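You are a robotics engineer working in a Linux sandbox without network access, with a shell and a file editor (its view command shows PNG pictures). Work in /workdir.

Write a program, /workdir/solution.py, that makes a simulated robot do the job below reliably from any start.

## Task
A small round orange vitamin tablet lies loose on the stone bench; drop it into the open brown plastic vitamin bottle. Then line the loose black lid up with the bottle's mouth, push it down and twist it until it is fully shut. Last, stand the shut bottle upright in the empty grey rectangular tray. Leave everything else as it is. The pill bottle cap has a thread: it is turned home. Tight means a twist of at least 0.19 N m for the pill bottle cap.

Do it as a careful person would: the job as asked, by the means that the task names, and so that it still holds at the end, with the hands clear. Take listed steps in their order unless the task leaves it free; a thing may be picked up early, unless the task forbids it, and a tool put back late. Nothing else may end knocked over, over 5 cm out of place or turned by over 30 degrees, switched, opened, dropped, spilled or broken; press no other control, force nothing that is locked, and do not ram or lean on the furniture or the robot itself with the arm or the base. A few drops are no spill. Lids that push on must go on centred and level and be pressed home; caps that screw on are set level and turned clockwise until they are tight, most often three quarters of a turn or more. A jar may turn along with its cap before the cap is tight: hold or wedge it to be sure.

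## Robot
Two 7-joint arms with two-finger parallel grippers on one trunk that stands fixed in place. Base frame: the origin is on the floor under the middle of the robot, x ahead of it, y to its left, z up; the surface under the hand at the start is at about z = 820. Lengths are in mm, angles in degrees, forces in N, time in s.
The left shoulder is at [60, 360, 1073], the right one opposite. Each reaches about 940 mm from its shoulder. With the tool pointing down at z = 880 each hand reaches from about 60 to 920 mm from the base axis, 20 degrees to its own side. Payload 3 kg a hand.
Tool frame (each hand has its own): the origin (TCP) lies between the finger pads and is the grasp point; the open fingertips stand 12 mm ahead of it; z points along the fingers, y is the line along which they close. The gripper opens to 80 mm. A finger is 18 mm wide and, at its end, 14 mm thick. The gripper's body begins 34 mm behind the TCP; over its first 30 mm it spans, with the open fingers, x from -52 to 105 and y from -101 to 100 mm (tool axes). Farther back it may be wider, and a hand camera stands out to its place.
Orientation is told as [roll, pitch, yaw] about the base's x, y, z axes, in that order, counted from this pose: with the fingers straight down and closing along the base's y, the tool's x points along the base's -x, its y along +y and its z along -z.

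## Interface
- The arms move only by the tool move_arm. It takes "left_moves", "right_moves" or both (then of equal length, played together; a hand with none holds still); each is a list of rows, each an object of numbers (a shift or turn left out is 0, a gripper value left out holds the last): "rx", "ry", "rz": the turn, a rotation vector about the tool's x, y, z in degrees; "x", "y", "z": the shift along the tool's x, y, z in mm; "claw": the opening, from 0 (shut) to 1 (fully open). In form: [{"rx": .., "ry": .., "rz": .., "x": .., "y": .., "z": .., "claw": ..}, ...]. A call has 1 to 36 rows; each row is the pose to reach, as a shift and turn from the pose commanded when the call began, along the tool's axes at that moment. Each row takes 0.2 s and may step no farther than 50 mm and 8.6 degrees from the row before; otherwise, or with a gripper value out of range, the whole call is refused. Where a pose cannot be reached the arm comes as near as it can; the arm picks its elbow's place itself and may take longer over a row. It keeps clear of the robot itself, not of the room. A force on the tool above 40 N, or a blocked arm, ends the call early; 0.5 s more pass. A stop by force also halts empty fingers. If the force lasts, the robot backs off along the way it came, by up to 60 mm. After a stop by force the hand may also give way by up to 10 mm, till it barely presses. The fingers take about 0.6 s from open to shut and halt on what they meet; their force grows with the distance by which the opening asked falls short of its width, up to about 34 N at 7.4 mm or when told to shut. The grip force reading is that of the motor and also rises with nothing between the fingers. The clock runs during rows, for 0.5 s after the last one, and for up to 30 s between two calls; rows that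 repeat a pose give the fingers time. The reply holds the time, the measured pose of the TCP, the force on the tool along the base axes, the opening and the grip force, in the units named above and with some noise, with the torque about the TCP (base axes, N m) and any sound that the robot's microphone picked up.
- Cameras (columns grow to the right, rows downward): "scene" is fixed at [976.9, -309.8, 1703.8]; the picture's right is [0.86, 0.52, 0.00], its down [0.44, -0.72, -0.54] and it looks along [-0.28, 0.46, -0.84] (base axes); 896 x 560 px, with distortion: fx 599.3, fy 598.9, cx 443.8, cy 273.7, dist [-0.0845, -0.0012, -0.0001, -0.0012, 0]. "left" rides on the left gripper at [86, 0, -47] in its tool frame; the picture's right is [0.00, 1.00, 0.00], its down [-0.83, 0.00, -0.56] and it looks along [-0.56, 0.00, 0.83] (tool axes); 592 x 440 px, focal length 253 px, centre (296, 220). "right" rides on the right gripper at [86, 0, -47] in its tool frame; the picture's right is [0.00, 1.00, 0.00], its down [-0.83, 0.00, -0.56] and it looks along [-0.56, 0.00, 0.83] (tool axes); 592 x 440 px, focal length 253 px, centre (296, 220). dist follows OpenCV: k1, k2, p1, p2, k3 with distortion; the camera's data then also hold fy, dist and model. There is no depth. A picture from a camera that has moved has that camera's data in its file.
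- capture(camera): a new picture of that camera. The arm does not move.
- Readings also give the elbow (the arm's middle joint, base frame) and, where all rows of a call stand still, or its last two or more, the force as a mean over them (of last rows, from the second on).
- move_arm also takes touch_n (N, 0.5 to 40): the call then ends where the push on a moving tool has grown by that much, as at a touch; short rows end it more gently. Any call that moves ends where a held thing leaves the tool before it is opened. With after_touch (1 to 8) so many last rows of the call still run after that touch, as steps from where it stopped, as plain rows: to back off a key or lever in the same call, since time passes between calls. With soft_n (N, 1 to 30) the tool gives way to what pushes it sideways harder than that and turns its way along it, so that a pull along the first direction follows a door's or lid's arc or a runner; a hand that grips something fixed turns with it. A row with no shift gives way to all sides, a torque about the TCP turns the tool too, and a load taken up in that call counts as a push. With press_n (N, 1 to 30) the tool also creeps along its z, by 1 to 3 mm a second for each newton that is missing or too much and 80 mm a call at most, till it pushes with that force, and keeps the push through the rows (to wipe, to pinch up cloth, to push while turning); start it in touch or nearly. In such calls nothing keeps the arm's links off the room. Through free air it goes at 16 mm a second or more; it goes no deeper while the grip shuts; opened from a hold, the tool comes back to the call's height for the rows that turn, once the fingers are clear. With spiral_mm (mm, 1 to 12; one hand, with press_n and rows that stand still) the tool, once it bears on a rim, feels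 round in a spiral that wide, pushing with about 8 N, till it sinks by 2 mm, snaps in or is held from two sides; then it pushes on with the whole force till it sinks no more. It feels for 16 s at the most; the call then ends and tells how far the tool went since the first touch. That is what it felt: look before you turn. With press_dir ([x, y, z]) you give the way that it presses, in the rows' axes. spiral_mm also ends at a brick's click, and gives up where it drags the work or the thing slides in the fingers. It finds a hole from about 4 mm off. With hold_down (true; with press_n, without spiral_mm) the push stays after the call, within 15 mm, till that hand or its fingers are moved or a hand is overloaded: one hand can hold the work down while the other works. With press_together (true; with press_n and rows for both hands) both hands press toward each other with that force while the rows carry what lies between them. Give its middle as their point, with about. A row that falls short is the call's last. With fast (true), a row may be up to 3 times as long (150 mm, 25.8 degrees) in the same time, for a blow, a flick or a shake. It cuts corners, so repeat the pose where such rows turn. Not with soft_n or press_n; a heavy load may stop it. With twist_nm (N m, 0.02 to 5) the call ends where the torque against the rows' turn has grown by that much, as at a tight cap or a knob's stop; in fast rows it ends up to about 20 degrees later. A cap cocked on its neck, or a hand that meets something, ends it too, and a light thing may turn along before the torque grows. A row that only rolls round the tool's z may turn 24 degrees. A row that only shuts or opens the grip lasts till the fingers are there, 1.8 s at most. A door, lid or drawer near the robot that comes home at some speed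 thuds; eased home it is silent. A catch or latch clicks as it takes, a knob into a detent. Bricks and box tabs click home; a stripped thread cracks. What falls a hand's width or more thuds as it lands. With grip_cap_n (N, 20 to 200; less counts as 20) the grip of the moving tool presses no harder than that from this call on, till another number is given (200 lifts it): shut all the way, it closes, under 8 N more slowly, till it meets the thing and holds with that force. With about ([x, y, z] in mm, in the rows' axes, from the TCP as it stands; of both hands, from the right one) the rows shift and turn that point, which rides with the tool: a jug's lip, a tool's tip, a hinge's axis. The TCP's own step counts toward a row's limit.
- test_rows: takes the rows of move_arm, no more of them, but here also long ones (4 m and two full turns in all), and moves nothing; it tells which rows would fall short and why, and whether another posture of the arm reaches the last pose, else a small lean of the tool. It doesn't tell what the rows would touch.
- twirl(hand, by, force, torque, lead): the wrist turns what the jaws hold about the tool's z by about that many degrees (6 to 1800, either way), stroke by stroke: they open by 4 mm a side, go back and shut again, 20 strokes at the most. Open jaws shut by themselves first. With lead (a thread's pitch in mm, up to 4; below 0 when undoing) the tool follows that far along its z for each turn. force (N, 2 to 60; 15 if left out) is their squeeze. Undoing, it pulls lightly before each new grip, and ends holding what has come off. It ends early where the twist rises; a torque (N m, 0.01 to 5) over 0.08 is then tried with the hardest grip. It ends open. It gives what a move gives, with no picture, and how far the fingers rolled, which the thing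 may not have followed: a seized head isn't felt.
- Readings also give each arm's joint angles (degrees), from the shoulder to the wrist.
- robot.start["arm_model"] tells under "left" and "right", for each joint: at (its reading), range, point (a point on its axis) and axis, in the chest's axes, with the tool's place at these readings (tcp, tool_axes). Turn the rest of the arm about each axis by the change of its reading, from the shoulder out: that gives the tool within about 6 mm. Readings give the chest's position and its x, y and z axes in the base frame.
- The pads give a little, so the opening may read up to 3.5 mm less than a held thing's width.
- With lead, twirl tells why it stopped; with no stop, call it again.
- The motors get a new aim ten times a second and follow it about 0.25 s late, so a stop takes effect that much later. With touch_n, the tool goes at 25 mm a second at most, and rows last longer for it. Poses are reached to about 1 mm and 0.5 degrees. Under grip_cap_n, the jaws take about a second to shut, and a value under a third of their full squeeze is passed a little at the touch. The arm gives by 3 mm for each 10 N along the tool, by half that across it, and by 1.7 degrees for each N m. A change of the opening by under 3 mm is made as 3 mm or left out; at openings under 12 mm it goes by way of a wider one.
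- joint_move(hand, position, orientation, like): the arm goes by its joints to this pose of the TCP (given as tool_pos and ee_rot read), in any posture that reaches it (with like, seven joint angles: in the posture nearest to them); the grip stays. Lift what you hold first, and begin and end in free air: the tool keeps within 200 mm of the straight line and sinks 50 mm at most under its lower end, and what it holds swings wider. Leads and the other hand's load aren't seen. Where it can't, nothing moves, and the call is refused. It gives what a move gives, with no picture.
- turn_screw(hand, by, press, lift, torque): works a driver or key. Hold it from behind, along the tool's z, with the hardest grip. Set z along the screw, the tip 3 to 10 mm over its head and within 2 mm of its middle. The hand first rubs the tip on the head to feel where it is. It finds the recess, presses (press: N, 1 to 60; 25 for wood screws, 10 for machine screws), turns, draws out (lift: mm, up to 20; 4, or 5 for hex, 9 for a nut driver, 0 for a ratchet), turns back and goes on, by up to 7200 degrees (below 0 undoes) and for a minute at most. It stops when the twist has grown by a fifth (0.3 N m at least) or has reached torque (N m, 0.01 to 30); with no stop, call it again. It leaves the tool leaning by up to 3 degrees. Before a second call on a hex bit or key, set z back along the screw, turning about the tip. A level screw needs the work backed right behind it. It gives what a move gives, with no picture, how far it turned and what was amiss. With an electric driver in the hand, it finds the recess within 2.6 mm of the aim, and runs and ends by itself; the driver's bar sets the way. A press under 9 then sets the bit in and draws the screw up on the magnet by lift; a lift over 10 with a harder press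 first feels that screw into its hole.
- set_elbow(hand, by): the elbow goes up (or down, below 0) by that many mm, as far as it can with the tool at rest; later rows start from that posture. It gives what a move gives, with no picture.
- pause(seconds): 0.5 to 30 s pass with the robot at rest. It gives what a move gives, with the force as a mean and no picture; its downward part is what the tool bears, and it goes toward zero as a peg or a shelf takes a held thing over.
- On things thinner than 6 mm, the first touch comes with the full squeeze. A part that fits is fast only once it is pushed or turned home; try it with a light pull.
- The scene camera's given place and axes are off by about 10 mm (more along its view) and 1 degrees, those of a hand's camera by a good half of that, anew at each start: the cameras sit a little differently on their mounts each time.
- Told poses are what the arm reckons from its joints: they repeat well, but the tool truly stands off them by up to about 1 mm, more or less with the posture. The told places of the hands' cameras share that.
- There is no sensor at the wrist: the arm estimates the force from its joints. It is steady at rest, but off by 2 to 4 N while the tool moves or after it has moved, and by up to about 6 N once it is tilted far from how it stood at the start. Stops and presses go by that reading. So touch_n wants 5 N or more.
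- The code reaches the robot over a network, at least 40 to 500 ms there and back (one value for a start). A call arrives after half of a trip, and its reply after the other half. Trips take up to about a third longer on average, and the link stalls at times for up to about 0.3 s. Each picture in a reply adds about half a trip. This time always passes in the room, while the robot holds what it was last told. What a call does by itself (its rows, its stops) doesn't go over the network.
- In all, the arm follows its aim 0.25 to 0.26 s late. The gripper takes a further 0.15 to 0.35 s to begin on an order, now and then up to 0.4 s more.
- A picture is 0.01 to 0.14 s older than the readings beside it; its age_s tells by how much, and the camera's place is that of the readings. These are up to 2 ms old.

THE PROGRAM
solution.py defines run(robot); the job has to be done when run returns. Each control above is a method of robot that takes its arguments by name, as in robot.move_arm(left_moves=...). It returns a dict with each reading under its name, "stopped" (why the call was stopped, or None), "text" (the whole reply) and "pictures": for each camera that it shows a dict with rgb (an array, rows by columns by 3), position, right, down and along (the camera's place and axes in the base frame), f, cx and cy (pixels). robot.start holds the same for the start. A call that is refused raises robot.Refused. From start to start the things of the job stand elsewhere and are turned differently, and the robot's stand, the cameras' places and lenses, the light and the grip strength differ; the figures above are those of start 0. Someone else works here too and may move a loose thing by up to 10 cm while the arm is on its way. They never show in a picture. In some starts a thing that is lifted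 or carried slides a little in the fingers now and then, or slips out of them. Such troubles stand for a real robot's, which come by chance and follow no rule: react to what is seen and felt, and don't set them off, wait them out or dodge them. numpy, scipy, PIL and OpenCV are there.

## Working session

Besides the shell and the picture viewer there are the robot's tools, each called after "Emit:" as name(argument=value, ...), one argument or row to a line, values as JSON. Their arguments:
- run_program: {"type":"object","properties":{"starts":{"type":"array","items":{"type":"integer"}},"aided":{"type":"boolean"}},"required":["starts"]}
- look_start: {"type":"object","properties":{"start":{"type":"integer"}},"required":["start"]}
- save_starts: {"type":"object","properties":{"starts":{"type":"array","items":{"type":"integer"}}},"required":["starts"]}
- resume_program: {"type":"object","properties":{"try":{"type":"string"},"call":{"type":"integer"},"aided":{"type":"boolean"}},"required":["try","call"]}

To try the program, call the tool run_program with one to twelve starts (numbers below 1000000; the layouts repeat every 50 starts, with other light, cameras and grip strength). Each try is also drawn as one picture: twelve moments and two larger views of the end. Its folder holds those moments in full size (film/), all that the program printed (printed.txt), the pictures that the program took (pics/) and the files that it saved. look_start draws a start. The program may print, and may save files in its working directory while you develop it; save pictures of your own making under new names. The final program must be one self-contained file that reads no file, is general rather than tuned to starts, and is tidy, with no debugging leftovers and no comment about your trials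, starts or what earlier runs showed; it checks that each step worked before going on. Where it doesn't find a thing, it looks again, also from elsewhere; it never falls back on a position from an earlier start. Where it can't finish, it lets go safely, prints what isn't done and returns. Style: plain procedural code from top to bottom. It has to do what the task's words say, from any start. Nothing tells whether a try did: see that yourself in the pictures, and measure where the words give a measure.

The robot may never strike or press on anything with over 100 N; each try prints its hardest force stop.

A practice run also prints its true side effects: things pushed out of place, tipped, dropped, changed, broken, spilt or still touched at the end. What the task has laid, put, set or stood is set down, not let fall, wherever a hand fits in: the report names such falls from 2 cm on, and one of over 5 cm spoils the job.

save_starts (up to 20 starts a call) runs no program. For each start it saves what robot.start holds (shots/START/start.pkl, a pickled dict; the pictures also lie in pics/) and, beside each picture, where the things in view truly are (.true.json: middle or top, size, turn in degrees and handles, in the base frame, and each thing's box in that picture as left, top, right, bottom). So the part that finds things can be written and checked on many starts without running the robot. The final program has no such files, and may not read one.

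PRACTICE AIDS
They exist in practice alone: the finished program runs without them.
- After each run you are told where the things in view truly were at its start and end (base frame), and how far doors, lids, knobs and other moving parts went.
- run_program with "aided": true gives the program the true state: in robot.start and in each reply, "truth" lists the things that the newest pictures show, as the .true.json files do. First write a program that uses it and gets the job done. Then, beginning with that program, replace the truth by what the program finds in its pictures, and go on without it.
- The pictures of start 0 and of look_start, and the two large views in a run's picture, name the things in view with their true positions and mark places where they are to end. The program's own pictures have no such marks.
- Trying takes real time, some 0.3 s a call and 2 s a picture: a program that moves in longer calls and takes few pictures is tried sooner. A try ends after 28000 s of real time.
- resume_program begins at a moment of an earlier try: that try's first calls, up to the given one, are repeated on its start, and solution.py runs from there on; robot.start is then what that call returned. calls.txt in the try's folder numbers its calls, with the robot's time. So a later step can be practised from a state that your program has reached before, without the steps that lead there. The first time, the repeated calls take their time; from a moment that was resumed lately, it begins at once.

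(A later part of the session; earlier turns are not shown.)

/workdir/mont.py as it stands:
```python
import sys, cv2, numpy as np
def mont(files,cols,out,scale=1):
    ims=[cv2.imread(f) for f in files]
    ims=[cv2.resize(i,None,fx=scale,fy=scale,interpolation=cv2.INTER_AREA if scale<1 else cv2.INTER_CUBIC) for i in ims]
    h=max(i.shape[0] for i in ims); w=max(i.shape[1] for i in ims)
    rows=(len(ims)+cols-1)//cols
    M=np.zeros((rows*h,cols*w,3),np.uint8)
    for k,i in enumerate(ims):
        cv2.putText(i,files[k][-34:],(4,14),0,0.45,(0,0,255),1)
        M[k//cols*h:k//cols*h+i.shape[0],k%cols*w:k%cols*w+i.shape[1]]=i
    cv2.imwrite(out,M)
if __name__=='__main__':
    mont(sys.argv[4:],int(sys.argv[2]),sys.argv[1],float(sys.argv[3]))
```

View /workdir/v/a.png

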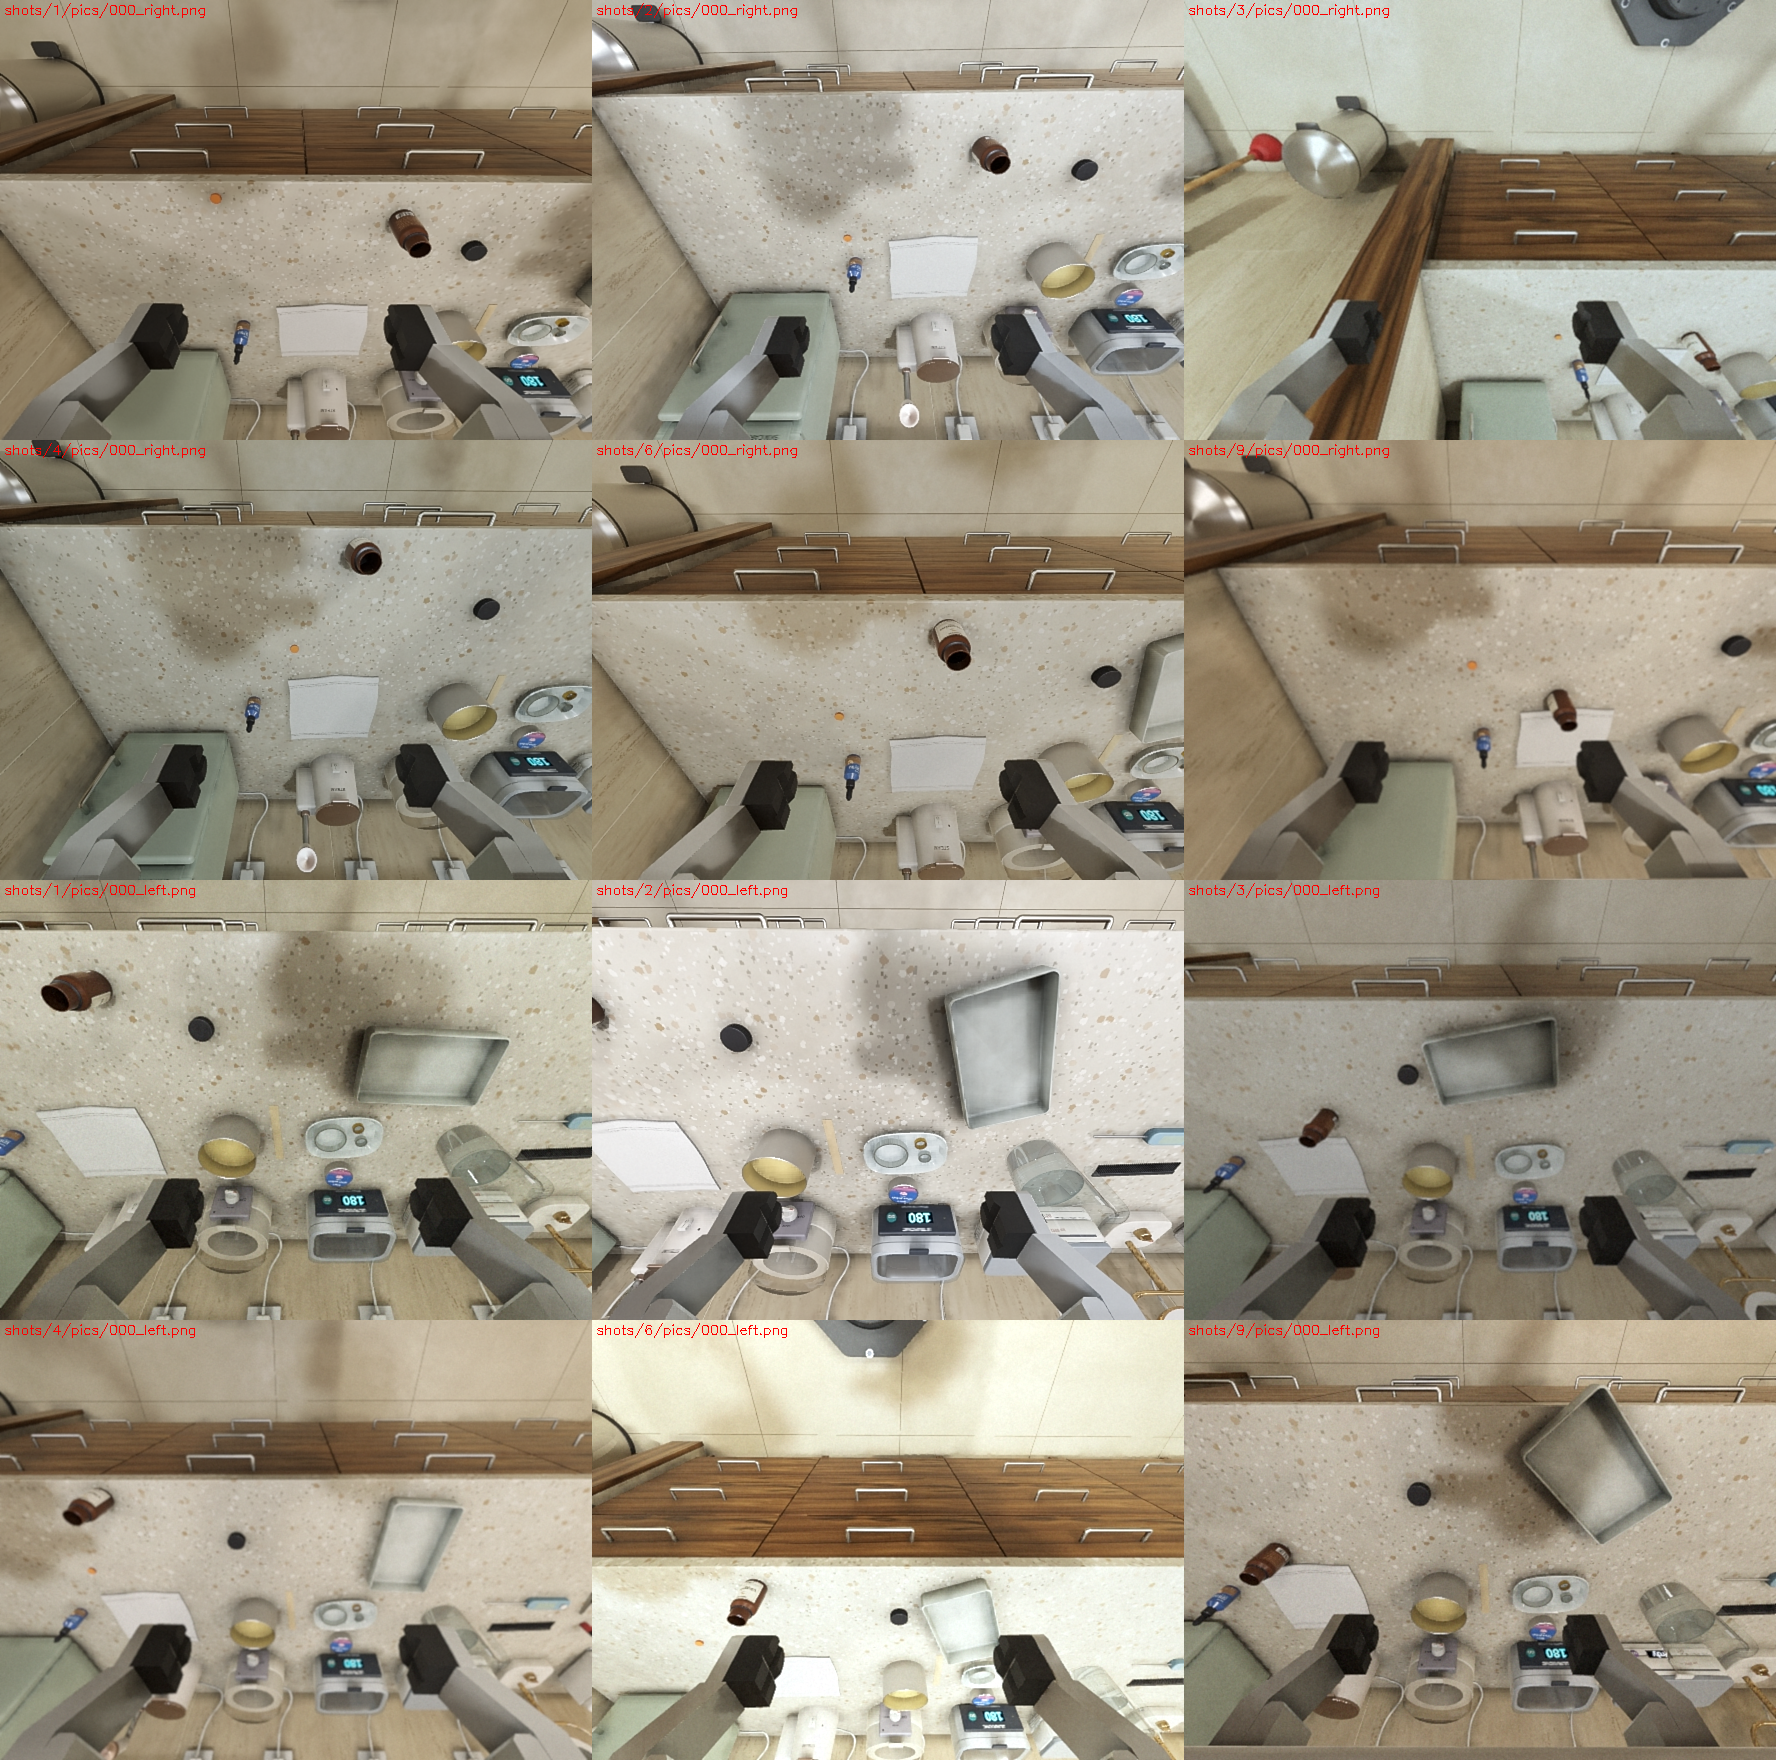

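View /workdir/v/b.png

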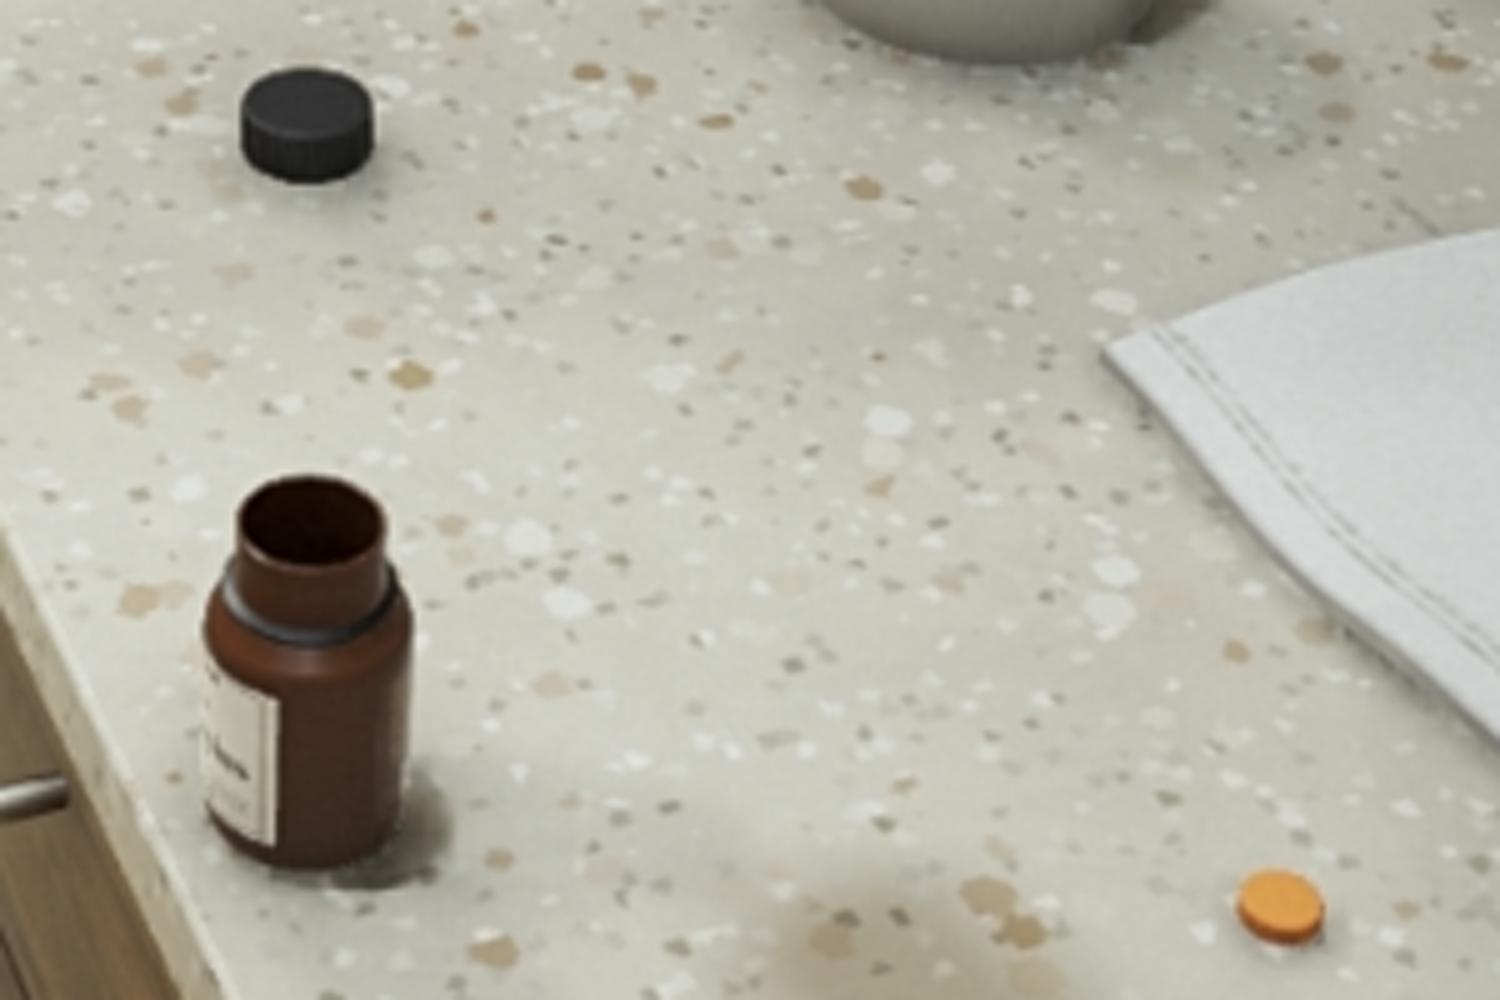

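```bash
cd /workdir; cat > lib0.py <<'E'
import numpy as np, cv2, pickle
from scipy.spatial.transform import Rotation as Rot
R0=np.diag([-1.,1.,-1.])
S={}
def ori(roll=0,pitch=0,yaw=0): return Rot.from_euler('xyz',[roll,pitch,yaw],degrees=True).as_matrix()@R0
def pose(h): return np.array(S['r'][h+'_tool_pos'],float), ori(*S['r'][h+'_ee_rot'])
def show(tag,r,h,full=False):
    S['r']=dict(S['r'],**r)
    print('##',tag,'t',r.get('time'),'pos',r.get(h+'_tool_pos'),'rot',r.get(h+'_ee_rot'),'F',r.get(h+'_wrist_force'),'T',r.get(h+'_ft_torque'),'w',r.get(h+'_width'),r.get(h+'_gripper_force'),'stop',r['stopped'],list(r.get('pictures',{})))
    extra=[l for l in r['text'].split('\n') if not l.startswith(('left_','right_','time','chest'))]
    if extra: print('    ',extra)
    if full: print(r['text']); print(r.keys())
    return r
def go(h,p=None,R=None,claw=None,step=40,hold=0,tag='go',**kw):
    while True:
        p0,Rc=pose(h)
        p=p0 if p is None else np.array(p,float); R=Rc if R is None else R
        d=Rc.T@(p-p0); w=Rot.from_matrix(Rc.T@R).as_rotvec(degrees=True)
        n=int(max(1,np.ceil(np.linalg.norm(d)/step),np.ceil(np.linalg.norm(w)/8)))
        rows=[]
        for k in range(1,min(n,30)+1):
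            row=dict(zip(['x','y','z','rx','ry','rz'],map(float,np.r_[d,w]*k/n)))
            if claw is not None: row['claw']=claw/80
            rows.append(row)
        rows+= [rows[-1]]*hold
        r=show(tag,S['robot'].move_arm(**{h+'_moves':rows},**kw),h)
        if n<=30 or r['stopped']: return r
def rows(h,rs,tag='rows',**kw):
    return show(tag,S['robot'].move_arm(**{h+'_moves':rs},**kw),h)
def truth(name,r=None):
    r=r or S['r']
    for t in r['truth']:
        if t['name']==name: return t
def init(robot):
    S['robot']=robot; S['r']=robot.start
E
cat > e1.py <<'E'
def run(robot):
    init(robot)
    print(robot.start['truth'])
    tab=np.array(truth('chewable tablet')['centre']); bot=np.array(truth('pill bottle')['centre']); cap=np.array(truth('pill bottle cap')['centre']); tray=np.array(truth('drawer tray')['centre'])
    r=go('right',[tab[0],tab[1],920],ori(),claw=45); print(r['text'],r.keys()); print(r.get('truth'))
    robot.capture(camera='right')
    go('right',[tab[0],tab[1],845],ori())
    go('right',[tab[0],tab[1],828],ori(),step=3,touch_n=6,tag='touch')
    p,_=pose('right')
    go('right',p+[0,0,1.0],ori())
    rows('right',[{'claw':0}]*2,grip_cap_n=20,tag='shut')
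    robot.capture(camera='right')
    go('right',[tab[0],tab[1],935],ori())
    go('right',[bot[0],bot[1],935],ori())
    robot.capture(camera='right')
    go('right',[bot[0],bot[1],915],ori())
    robot.capture(camera='right')
    rows('right',[{'claw':.4}]*2,tag='open')
    go('right',[bot[0]+20,bot[1],980],ori(),claw=80)
    r=robot.capture(camera='right'); print(r['text'],r.keys(),r.get('truth'))
    go('right',[500,-350,1100],ori())
    go('left',[cap[0],cap[1],920],ori(),claw=65)
    robot.capture(camera='left')
    go('left',[cap[0],cap[1],837],ori())
    rows('left',[{'claw':0}]*2,tag='shut')
    robot.capture(camera='left')
    go('left',[cap[0],cap[1],935],ori())
    go('left',[bot[0],bot[1],935],ori())
    robot.capture(camera='left')
    go('left',[bot[0],bot[1],921],ori())
    robot.capture(camera='left')
    go('left',[bot[0],bot[1],895],ori(),step=2,touch_n=6,tag='touch')
    r=robot.capture(camera='left'); print(r.get('truth'))
    rows('left',[{}]*5,press_n=15,tag='press')
    for k in range(6):
        r=rows('left',[{'rz':5*(i+1)} for i in range(4)],press_n=20,tag='turn')
        r=robot.capture(camera='scene'); print([t for t in r.get('truth') if 'pill' in t['name']])
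E
cat lib0.py e1.py > solution.py
```

```text
(no output)
```

Emit:
run_program(
  starts=[7],
  aided=true,
)

```text
start 7: the program ran to its end; ended at 57 s after 41 calls; force stops 0; side effects: pills/cap is still touched; picture: runs/002_start7/film.png
truly, at the start (base frame, mm): chewable tablet middle [719.0, -228.0, 823.0], turned 42.0 degrees; pill bottle middle [642.0, -51.0, 860.0], turned -37.0 degrees; unit2 drawer3 in tray top [666.0, 334.0, 824.0], turned 36.0 degrees; drawer tray middle [666.0, 334.0, 837.0], turned 36.0 degrees; pill bottle cap middle [680.0, 80.0, 828.0], turned 90.0 degrees
truly, at the end (base frame, mm): pill bottle middle [644.0, -51.0, 860.0], turned -41.0 degrees; unit2 drawer3 in tray top [666.0, 334.0, 824.0], turned 36.0 degrees; pill bottle cap middle [644.0, -52.0, 897.0], turned -30.0 degrees; hand care drawer middle [750.0, 40.0, 664.0], slid to 0.0 (shut 0.0, open 390.0); wax pot middle [910.0, 100.0, 856.0], turned -90.0 degrees; face cloth middle [938.0, -178.0, 823.0], its own corners [[1044.0, -275.0, 823.0], [1036.0, -78.0, 823.0], [837.0, -85.0, 823.0], [846.0, -282.0, 823.0]], 100% lying open; wax spatula middle [910.0, 190.0, 821.0], turned 93.0 degrees; drawer tray middle [666.0, 334.0, 837.0], turned 36.0 degrees; serum bottle dropper middle [910.0, -360.0, 893.0], turned -100.0 degrees; serum bottle middle [910.0, -360.0, 852.0], turned -100.0 degrees; wax heat dial middle [1067.0, 80.0, 860.0], turned to 0.0 degrees (shut 0.0, open 160.0); bangle middle [912.0, 302.0, 831.0], turned 90.0 degrees
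truly, parts that move: face care drawer slides from 0 (shut) to 390 (open) mm: 0 at the start, 0 to 0 on the way, 0 at the end; hand care drawer slides from 0 (shut) to 390 (open) mm: 0 at the start, 0 to 0 on the way, 0 at the end; steamer switch turns from -10 (shut) to 10 (open) degrees: -10 at the start, -10 to -10 on the way, -10 at the end; cosmetics fridge door turns from 0 (shut) to 110 (open) degrees: 0 at the start, 0 to 0 on the way, 0 at the end; wax heat dial turns from 0 (shut) to 160 (open) degrees: 0 at the start, 0 to 0 on the way, 0 at the end
70.0, 'tilt': 0, 'foot_top_z': [890.0, 906.0]}]
## turn t 46.9 pos [642.8, -51.8, 907.4] rot [0.2, -0.8, -40.0] F [-3.3, -1.4, 18.3] T [0.19, -0.21, 0.15] w 36.3 40.0 stop None []
     ["left joints allow a turn about the tool's z of: [230.0, -140.0]"]
[{'name': 'pill bottle', 'centre': [644.0, -51.0, 860.0], 'size': [44.0, 44.0, 80.0], 'yaw': -38.0, 'tilt': 0, 'foot_top_z': [820.0, 900.0]}, {'name': 'pill bottle cap', 'centre': [644.0, -51.0, 898.0], 'size': [37.0, 37.0, 16.0], 'yaw': 50.0, 'tilt': 0, 'foot_top_z': [890.0, 906.0]}]
## turn t 49.1 pos [642.9, -52.3, 907.2] rot [0.5, -0.5, -59.7] F [-2.3, -0.8, 19.7] T [0.17, 0.11, 0.17] w 36.3 39.7 stop None []
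     ["left joints allow a turn about the tool's z of: [210.0, -160.0]"]
[{'name': 'pill bottle', 'centre': [644.0, -51.0, 860.0], 'size': [44.0, 44.0, 80.0], 'yaw': -38.0, 'tilt': 1, 'foot_top_z': [820.0, 900.0]}, {'name': 'pill bottle cap', 'centre': [644.0, -52.0, 898.0], 'size': [37.0, 37.0, 16.0], 'yaw': 30.0, 'tilt': 1, 'foot_top_z': [889.0, 906.0]}]
## turn t 51.6 pos [643.2, -52.0, 907.0] rot [0.5, -0.6, -80.1] F [-1.6, 0.2, 20.5] T [0.21, 0.29, 0.04] w 36.3 39.9 stop None []
     ["left joints allow a turn about the tool's z of: [190.0, -180.0]"]
[{'name': 'pill bottle', 'centre': [644.0, -51.0, 860.0], 'size': [44.0, 44.0, 80.0], 'yaw': -39.0, 'tilt': 1, 'foot_top_z': [820.0, 900.0]}, {'name': 'pill bottle cap', 'centre': [644.0, -52.0, 898.0], 'size': [37.0, 37.0, 16.0], 'yaw': 10.0, 'tilt': 1, 'foot_top_z': [889.0, 906.0]}]
## turn t 53.9 pos [643.6, -52.0, 906.8] rot [0.4, -0.1, -100.0] F [-2.5, -0.1, 19.0] T [0.14, 0.26, 0.16] w 36.3 39.8 stop None []
     ["left joints allow a turn about the tool's z of: [170.0, -200.0]"]
[{'name': 'pill bottle', 'centre': [644.0, -51.0, 860.0], 'size': [44.0, 44.0, 80.0], 'yaw': -40.0, 'tilt': 0, 'foot_top_z': [820.0, 900.0]}, {'name': 'pill bottle cap', 'centre': [644.0, -52.0, 897.0], 'size': [37.0, 37.0, 16.0], 'yaw': -10.0, 'tilt': 1, 'foot_top_z': [889.0, 906.0]}]
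## turn t 56.3 pos [643.6, -52.0, 906.6] rot [0.5, 0.2, -120.0] F [0.3, -0.3, 21.1] T [0.15, 0.24, 0.04] w 36.3 39.6 stop None []
     ["left joints allow a turn about the tool's z of: [150.0, -220.0]"]
[{'name': 'pill bottle', 'centre': [644.0, -51.0, 860.0], 'size': [44.0, 44.0, 80.0], 'yaw': -41.0, 'tilt': 1, 'foot_top_z': [820.0, 900.0]}, {'name': 'pill bottle cap', 'centre': [644.0, -52.0, 897.0], 'size': [37.0, 37.0, 16.0], 'yaw': -30.0, 'tilt': 1, 'foot_top_z': [889.0, 905.0]}]
```

```bash
cd /workdir; ls runs/002_start7 runs/002_start7/*/; cut -c1-420 runs/002_start7/printed.txt | head -90; head -20 runs/002_start7/calls.txt
```

```text
runs/002_start7:
calls.txt
film
film.png
pics
printed.txt
solution.py

runs/002_start7/film/:
00_0s.png
01_7s.png
02_19s.png
03_24s.png
04_31s.png
05_36s.png
06_45s.png
07_47s.png
08_50s.png
09_52s.png
10_57s.png
11_57s.png

runs/002_start7/pics/:
000_left.json
000_left.png
000_right.json
000_right.png
000_scene.json
000_scene.png
002_right.json
002_right.png
008_right.json
008_right.png
012_right.json
012_right.png
014_right.json
014_right.png
018_right.json
018_right.png
022_left.json
022_left.png
026_left.json
026_left.png
029_left.json
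029_left.png
032_left.json
032_left.png
034_left.json
034_left.png
038_scene.json
038_scene.png
040_scene.json
040_scene.png
042_scene.json
042_scene.png
044_scene.json
044_scene.png
046_scene.json
046_scene.png
048_scene.json
048_scene.png
[{'name': 'chewable tablet', 'centre': [719.0, -228.0, 823.0], 'size': [18.0, 18.0, 6.0], 'yaw': 42.0, 'tilt': 0, 'foot_top_z': [820.0, 826.0]}, {'name': 'pill bottle', 'centre': [642.0, -51.0, 860.0], 'size': [44.0, 44.0, 80.0], 'yaw': -37.0, 'tilt': 0, 'foot_top_z': [820.0, 900.0]}, {'name': 'unit2 drawer3 in tray', 'top': [666.0, 334.0, 824.0], 'size': [124.0, 214.0], 'yaw': 36.0}, {'name': 'drawer tray', 'centre'
## go t 2.6 pos [718.5, -227.8, 919.8] rot [0.0, 0.1, 0.0] F [0.9, -0.9, 0.3] T [0.16, 0.07, -0.05] w 45.1 0.1 stop None []
     ["right joints allow a turn about the tool's z of: [130.0, -250.0]"]
time: 2.6
left_tool_pos: [628.6, 227.3, 1173.3]
left_ee_rot: [-0.1, -0.1, 0.0]
left_wrist_force: [-1.2, -0.5, 1.9]
left_ft_torque: [0.19, -0.15, 0.01]
left_width: 80.0
left_gripper_force: 0.1
left_joint angles: [7.8, 3.8, 5.5, 98.8, -0.3, 77.4, 13.4]
left_elbow: [161.0, 338.1, 1383.0]
right_tool_pos: [718.5, -227.8, 919.8]
right_ee_rot: [0.0, 0.1, 0.0]
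right_wrist_force: [0.9, -0.9, 0.3]
right_ft_torque: [0.16, 0.07, -0.05]
right_width: 45.1
right_gripper_force: 0.1
right_joint angles: [9.0, 30.9, 2.7, 97.7, -1.7, 51.5, 12.3]
right_elbow: [289.2, -320.1, 1302.0]
right joints allow a turn about the tool's z of: [130.0, -250.0]
chest position: [-0.4, -0.0, 1073.1]
chest axes: [[1.0, 0.0, 0.0003], [0.0, 1.0, -0.0001], [-0.0003, 0.0001, 1.0]] dict_keys(['stopped', 'text', 'time', 'left_tool_pos', 'left_ee_rot', 'left_wrist_force', 'left_ft_torque', 'left_width', 'left_gripper_force', 'left_joint angles', 'left_elbow', 'right_tool_pos', 'right_ee_rot', 'right_wrist_force', 'right_ft_torque', 'right_width', 'right_gripper_force', 'right_joint angles', 'right_elbow', "right joints 
[{'name': 'chewable tablet', 'centre': [719.0, -228.0, 823.0], 'size': [18.0, 18.0, 6.0], 'yaw': 42.0, 'tilt': 0, 'foot_top_z': [820.0, 826.0]}, {'name': 'pill bottle', 'centre': [642.0, -51.0, 860.0], 'size': [44.0, 44.0, 80.0], 'yaw': -37.0, 'tilt': 0, 'foot_top_z': [820.0, 900.0]}, {'name': 'unit2 drawer3 in tray', 'top': [666.0, 334.0, 824.0], 'size': [124.0, 214.0], 'yaw': 36.0}, {'name': 'serum bottle dropper',
## go t 4.6 pos [719.5, -227.6, 845.6] rot [0.0, 0.1, 0.0] F [-0.1, 0.4, 0.3] T [0.01, 0.01, 0.14] w 45.1 0.1 stop None []
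     ["right joints allow a turn about the tool's z of: [130.0, -250.0]"]
## touch t 6.9 pos [719.1, -228.5, 831.8] rot [0.0, 0.1, -0.1] F [0.9, -1.6, 0.9] T [0.2, 0.11, 0.1] w 45.1 0.0 stop stopped in row 6 (right hand): the force on the tool changed by as much as was asked; the commanded pose now lies on the row's line, as far along as the tool got []
     ["right joints allow a turn about the tool's z of: [130.0, -250.0]", "stopped in row 6 (right hand): the force on the tool changed by as much as was asked; the commanded pose now lies on the row's line, as far along as the tool got"]
## go t 8.0 pos [719.1, -228.6, 833.0] rot [0.0, 0.1, 0.0] F [0.7, -0.9, 0.3] T [0.12, 0.13, 0.09] w 45.1 0.0 stop None []
     ["right joints allow a turn about the tool's z of: [130.0, -250.0]"]
## shut t 10.8 pos [718.8, -228.4, 833.0] rot [-0.2, -0.4, -0.1] F [0.8, -0.7, -0.6] T [0.16, 0.11, 0.03] w 17.2 18.6 stop None []
     ["right joints allow a turn about the tool's z of: [130.0, -250.0]"]
## go t 12.9 pos [719.2, -228.3, 934.9] rot [0.0, 0.1, -0.1] F [0.5, 0.4, -0.4] T [0.04, -0.03, 0.17] w 17.2 18.6 stop None []
     ["right joints allow a turn about the tool's z of: [130.0, -250.0]"]
## go t 14.7 pos [641.9, -51.4, 936.1] rot [0.0, 0.1, 0.3] F [-0.1, -2.0, -0.3] T [0.21, 0.01, 0.14] w 17.2 19.0 stop None []
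     ["right joints allow a turn about the tool's z of: [100.0, -260.0]"]
## go t 16.5 pos [641.6, -50.8, 915.0] rot [0.2, 0.1, 0.3] F [0.2, -0.8, 1.4] T [0.2, 0.14, 0.17] w 17.2 18.4 stop None []
     ["right joints allow a turn about the tool's z of: [120.0, -260.0]"]
## open t 18.6 pos [641.6, -50.8, 915.0] rot [0.1, 0.1, -0.2] F [0.6, -0.7, -0.4] T [0.18, 0.1, 0.16] w 32.2 0.1 stop None []
     ["right joints allow a turn about the tool's z of: [120.0, -260.0]"]
## go t 20.4 pos [661.4, -50.8, 979.5] rot [0.1, -0.2, 0.3] F [0.9, -1.0, 0.8] T [0.1, 0.13, 0.17] w 80.0 0.1 stop None []
     ["right joints allow a turn about the tool's z of: [100.0, -260.0]"]
taken dict_keys(['stopped', 'text', 'taken', 'truth', 'pictures']) [{'name': 'chewable tablet', 'centre': [644.0, -49.0, 827.0], 'size': [18.0, 18.0, 6.0], 'yaw': 43.0, 'tilt': 0, 'foot_top_z': [824.0, 830.0]}, {'name': 'pill bottle', 'centre': [642.0, -51.0, 860.0], 'size': [44.0, 44.0, 80.0], 'yaw': -37.0, 'tilt': 0, 'foot_top_z': [820.0, 900.0]}, {'name': 'unit2 drawer3 in tray', 'top': [666.0, 334.0, 824.0], 'siz
## go t 23.9 pos [499.3, -350.0, 1100.4] rot [0.2, 0.1, -0.1] F [-0.3, -0.1, -0.5] T [0.21, -0.07, -0.03] w 80.0 0.1 stop None []
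     ["right joints allow a turn about the tool's z of: [120.0, -260.0]"]
## go t 26.4 pos [680.3, 79.9, 919.8] rot [0.0, 0.0, 0.1] F [-0.8, -2.3, 1.3] T [0.41, -0.17, 0.02] w 65.1 0.1 stop None []
     ["left joints allow a turn about the tool's z of: [260.0, -100.0]"]
## go t 28.5 pos [679.0, 80.3, 837.5] rot [-0.1, 0.0, 0.0] F [-0.1, -1.6, 1.2] T [0.38, -0.15, -0.01] w 65.1 0.0 stop None []
     ["left joints allow a turn about the tool's z of: [260.0, -120.0]"]
## shut t 30.8 pos [679.8, 80.3, 837.5] rot [-0.1, 0.0, 0.0] F [0.2, -2.3, 0.2] T [0.51, -0.13, -0.01] w 36.3 39.8 stop None []
     ["left joints allow a turn about the tool's z of: [260.0, -120.0]"]
## go t 32.9 pos [679.2, 80.1, 934.0] rot [0.0, 0.1, 0.0] F [1.0, -1.7, 1.1] T [0.4, 0.26, 0.06] w 36.3 40.0 stop None []
     ["left joints allow a turn about the tool's z of: [260.0, -100.0]"]
## go t 34.7 pos [642.2, -51.1, 935.1] rot [0.0, 0.0, 0.0] F [-0.5, -1.0, 0.8] T [0.24, -0.15, -0.07] w 36.3 39.6 stop None []
     ["left joints allow a turn about the tool's z of: [270.0, -90.0]"]
## go t 36.4 pos [642.4, -51.4, 921.1] rot [-0.1, 0.0, 0.0] F [-0.7, -2.0, 1.2] T [0.43, -0.22, 0.23] w 36.3 39.6 stop None []
     ["left joints allow a turn about the tool's z of: [270.0, -90.0]"]
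## touch t 40.1 pos [642.0, -51.2, 908.0] rot [0.1, 0.0, 0.0] F [-0.4, -1.8, 0.9] T [0.29, -0.14, 0.18] w 36.3 39.9 stop stopped in row 10 (left hand): the force on the tool changed by as much as was asked; the commanded pose now lies on the row's line, as far along as the tool got []
     ["left joints allow a turn about the tool's z of: [270.0, -90.0]", "stopped in row 10 (left hand): the force on the tool changed by as much as was asked; the commanded pose now lies on the row's line, as far along as the tool got"]
[{'name': 'chewable tablet', 'centre': [645.0, -49.0, 827.0], 'size': [18.0, 18.0, 6.0], 'yaw': 43.0, 'tilt': 0, 'foot_top_z': [824.0, 830.0]}, {'name': 'pill bottle', 'centre': [643.0, -50.0, 860.0], 'size': [44.0, 44.0, 80.0], 'yaw': -36.0, 'tilt': 0, 'foot_top_z': [820.0, 900.0]}, {'name': 'unit2 drawer3 in tray', 'top': [666.0, 334.0, 824.0], 'size': [124.0, 214.0], 'yaw': 36.0}, {'name': 'pill bottle cap', 'cent
## press t 42.6 pos [642.1, -51.5, 907.9] rot [0.0, -0.3, 0.0] F [-1.8, 0.1, 15.0] T [0.41, -0.04, 0.2] w 36.3 40.1 stop None []
     ["left joints allow a turn about the tool's z of: [270.0, -100.0]"]
## turn t 44.5 pos [642.7, -51.9, 907.5] rot [0.2, -0.6, -19.9] F [-2.4, 1.0, 20.0] T [0.18, -0.2, 0.09] w 36.3 40.0 stop None []
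     ["left joints allow a turn about the tool's z of: [250.0, -120.0]"]
[{'name': 'pill bottle', 'centre': [643.0, -51.0, 860.0], 'size': [44.0, 44.0, 80.0], 'yaw': -37.0, 'tilt': 0, 'foot_top_z': [820.0, 900.0]}, {'name': 'pill bottle cap', 'centre': [644.0, -51.0, 898.0], 'size': [37.0, 37.0, 16.0], 'yaw': 70.0, 'tilt': 0, 'foot_top_z': [890.0, 906.0]}]
## turn t 46.9 pos [642.8, -51.8, 907.4] rot [0.2, -0.8, -40.0] F [-3.3, -1.4, 18.3] T [0.19, -0.21, 0.15] w 36.3 40.0 stop None []
     ["left joints allow a turn about the tool's z of: [230.0, -140.0]"]
[{'name': 'pill bottle', 'centre': [644.0, -51.0, 860.0], 'size': [44.0, 44.0, 80.0], 'yaw': -38.0, 'tilt': 0, 'foot_top_z': [820.0, 900.0]}, {'name': 'pill bottle cap', 'centre': [644.0, -51.0, 898.0], 'size': [37.0, 37.0, 16.0], 'yaw': 50.0, 'tilt': 0, 'foot_top_z': [890.0, 906.0]}]
## turn t 49.1 pos [642.9, -52.3, 907.2] rot [0.5, -0.5, -59.7] F [-2.3, -0.8, 19.7] T [0.17, 0.11, 0.17] w 36.3 39.7 stop None []
     ["left joints allow a turn about the tool's z of: [210.0, -160.0]"]
[{'name': 'pill bottle', 'centre': [644.0, -51.0, 860.0], 'size': [44.0, 44.0, 80.0], 'yaw': -38.0, 'tilt': 1, 'foot_top_z': [820.0, 900.0]}, {'name': 'pill bottle cap', 'centre': [644.0, -52.0, 898.0], 'size': [37.0, 37.0, 16.0], 'yaw': 30.0, 'tilt': 1, 'foot_top_z': [889.0, 906.0]}]
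## turn t 51.6 pos [643.2, -52.0, 907.0] rot [0.5, -0.6, -80.1] F [-1.6, 0.2, 20.5] T [0.21, 0.29, 0.04] w 36.3 39.9 stop None []
     ["left joints allow a turn about the tool's z of: [190.0, -180.0]"]
[{'name': 'pill bottle', 'centre': [644.0, -51.0, 860.0], 'size': [44.0, 44.0, 80.0], 'yaw': -39.0, 'tilt': 1, 'foot_top_z': [820.0, 900.0]}, {'name': 'pill bottle cap', 'centre': [644.0, -52.0, 898.0], 'size': [37.0, 37.0, 16.0], 'yaw': 10.0, 'tilt': 1, 'foot_top_z': [889.0, 906.0]}]
## turn t 53.9 pos [643.6, -52.0, 906.8] rot [0.4, -0.1, -100.0] F [-2.5, -0.1, 19.0] T [0.14, 0.26, 0.16] w 36.3 39.8 stop None []
     ["left joints allow a turn about the tool's z of: [170.0, -200.0]"]
[{'name': 'pill bottle', 'centre': [644.0, -51.0, 860.0], 'size': [44.0, 44.0, 80.0], 'yaw': -40.0, 'tilt': 0, 'foot_top_z': [820.0, 900.0]}, {'name': 'pill bottle cap', 'centre': [644.0, -52.0, 897.0], 'size': [37.0, 37.0, 16.0], 'yaw': -10.0, 'tilt': 1, 'foot_top_z': [889.0, 906.0]}]
## turn t 56.3 pos [643.6, -52.0, 906.6] rot [0.5, 0.2, -120.0] F [0.3, -0.3, 21.1] T [0.15, 0.24, 0.04] w 36.3 39.6 stop None []
     ["left joints allow a turn about the tool's z of: [150.0, -220.0]"]
[{'name': 'pill bottle', 'centre': [644.0, -51.0, 860.0], 'size': [44.0, 44.0, 80.0], 'yaw': -41.0, 'tilt': 1, 'foot_top_z': [820.0, 900.0]}, {'name': 'pill bottle cap', 'centre': [644.0, -52.0, 897.0], 'size': [37.0, 37.0, 16.0], 'yaw': -30.0, 'tilt': 1, 'foot_top_z': [889.0, 905.0]}]
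1 2.6 s move_arm
2 3.0 s capture
3 4.6 s move_arm
4 6.9 s move_arm
5 8.0 s move_arm
6 10.8 s move_arm
7 11.2 s capture
8 12.9 s move_arm
9 14.7 s move_arm
10 15.2 s capture
11 16.5 s move_arm
12 16.9 s capture
13 18.6 s move_arm
14 20.4 s move_arm
15 20.7 s capture
16 23.9 s move_arm
17 26.4 s move_arm
18 26.9 s capture
19 28.5 s move_arm
20 30.8 s move_arm
```

View /workdir/runs/002_start7/film.png

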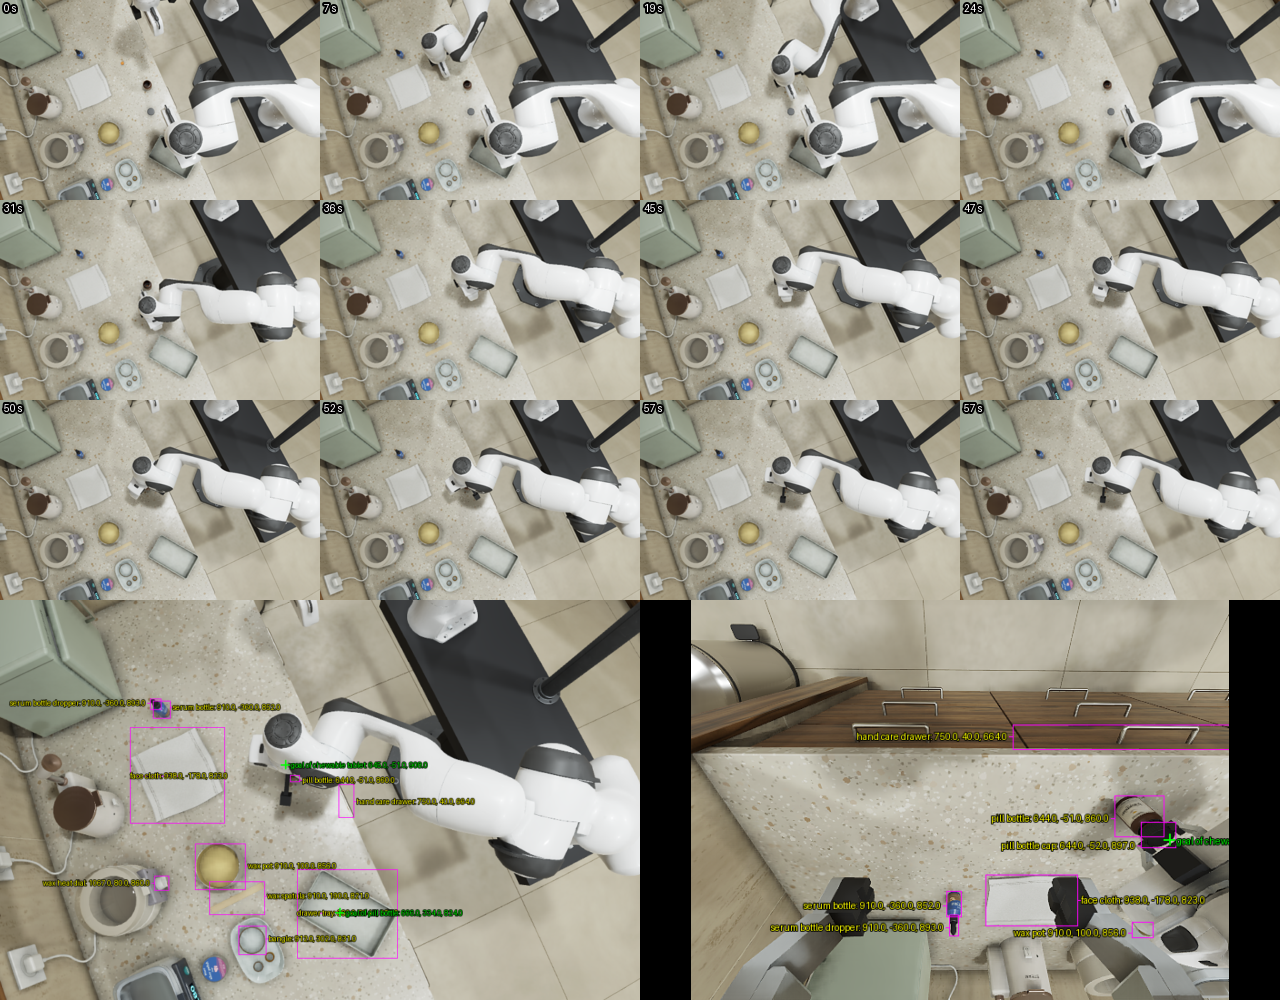

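```bash
cd /workdir; python3 mont.py v/a.png 3 1 runs/002_start7/pics/0{02,08,12,14,18}_right.png runs/002_start7/pics/0{22,26,29,32}_left.png; tail -8 runs/002_start7/calls.txt
cat > e2.py <<'E'
def run(robot):
    init(robot)
    r=robot.pause(seconds=1); show('pause',r,'left')
    def tr():
        r=robot.capture(camera='scene'); print('      ',[(t['name'],t['centre'],t['yaw'],t['tilt']) for t in r.get('truth') if 'pill' in t['name']])
    for k in range(4):
        r=rows('left',[{'rz':5*(i+1)} for i in range(6)],press_n=25,tag='turn'); tr()
    for j in range(2):
        rows('left',[{'claw':.7}]*2,tag='open')
        rows('left',[{'rz':-20*(i+1)} for i in range(12)],tag='back')
        rows('left',[{'claw':0}]*2,tag='shut')
        show('pause',robot.pause(seconds=2),'left')
        for k in range(8):
            r=rows('left',[{'rz':5*(i+1)} for i in range(6)]+[{'rz':30}]*4,press_n=25,tag='turn'); tr()
E
cat lib0.py e2.py > solution.py
```

```text
34 49.1 s move_arm
35 49.6 s capture
36 51.6 s move_arm
37 52.0 s capture
38 53.9 s move_arm
39 54.4 s capture
40 56.3 s move_arm
41 56.8 s capture
```

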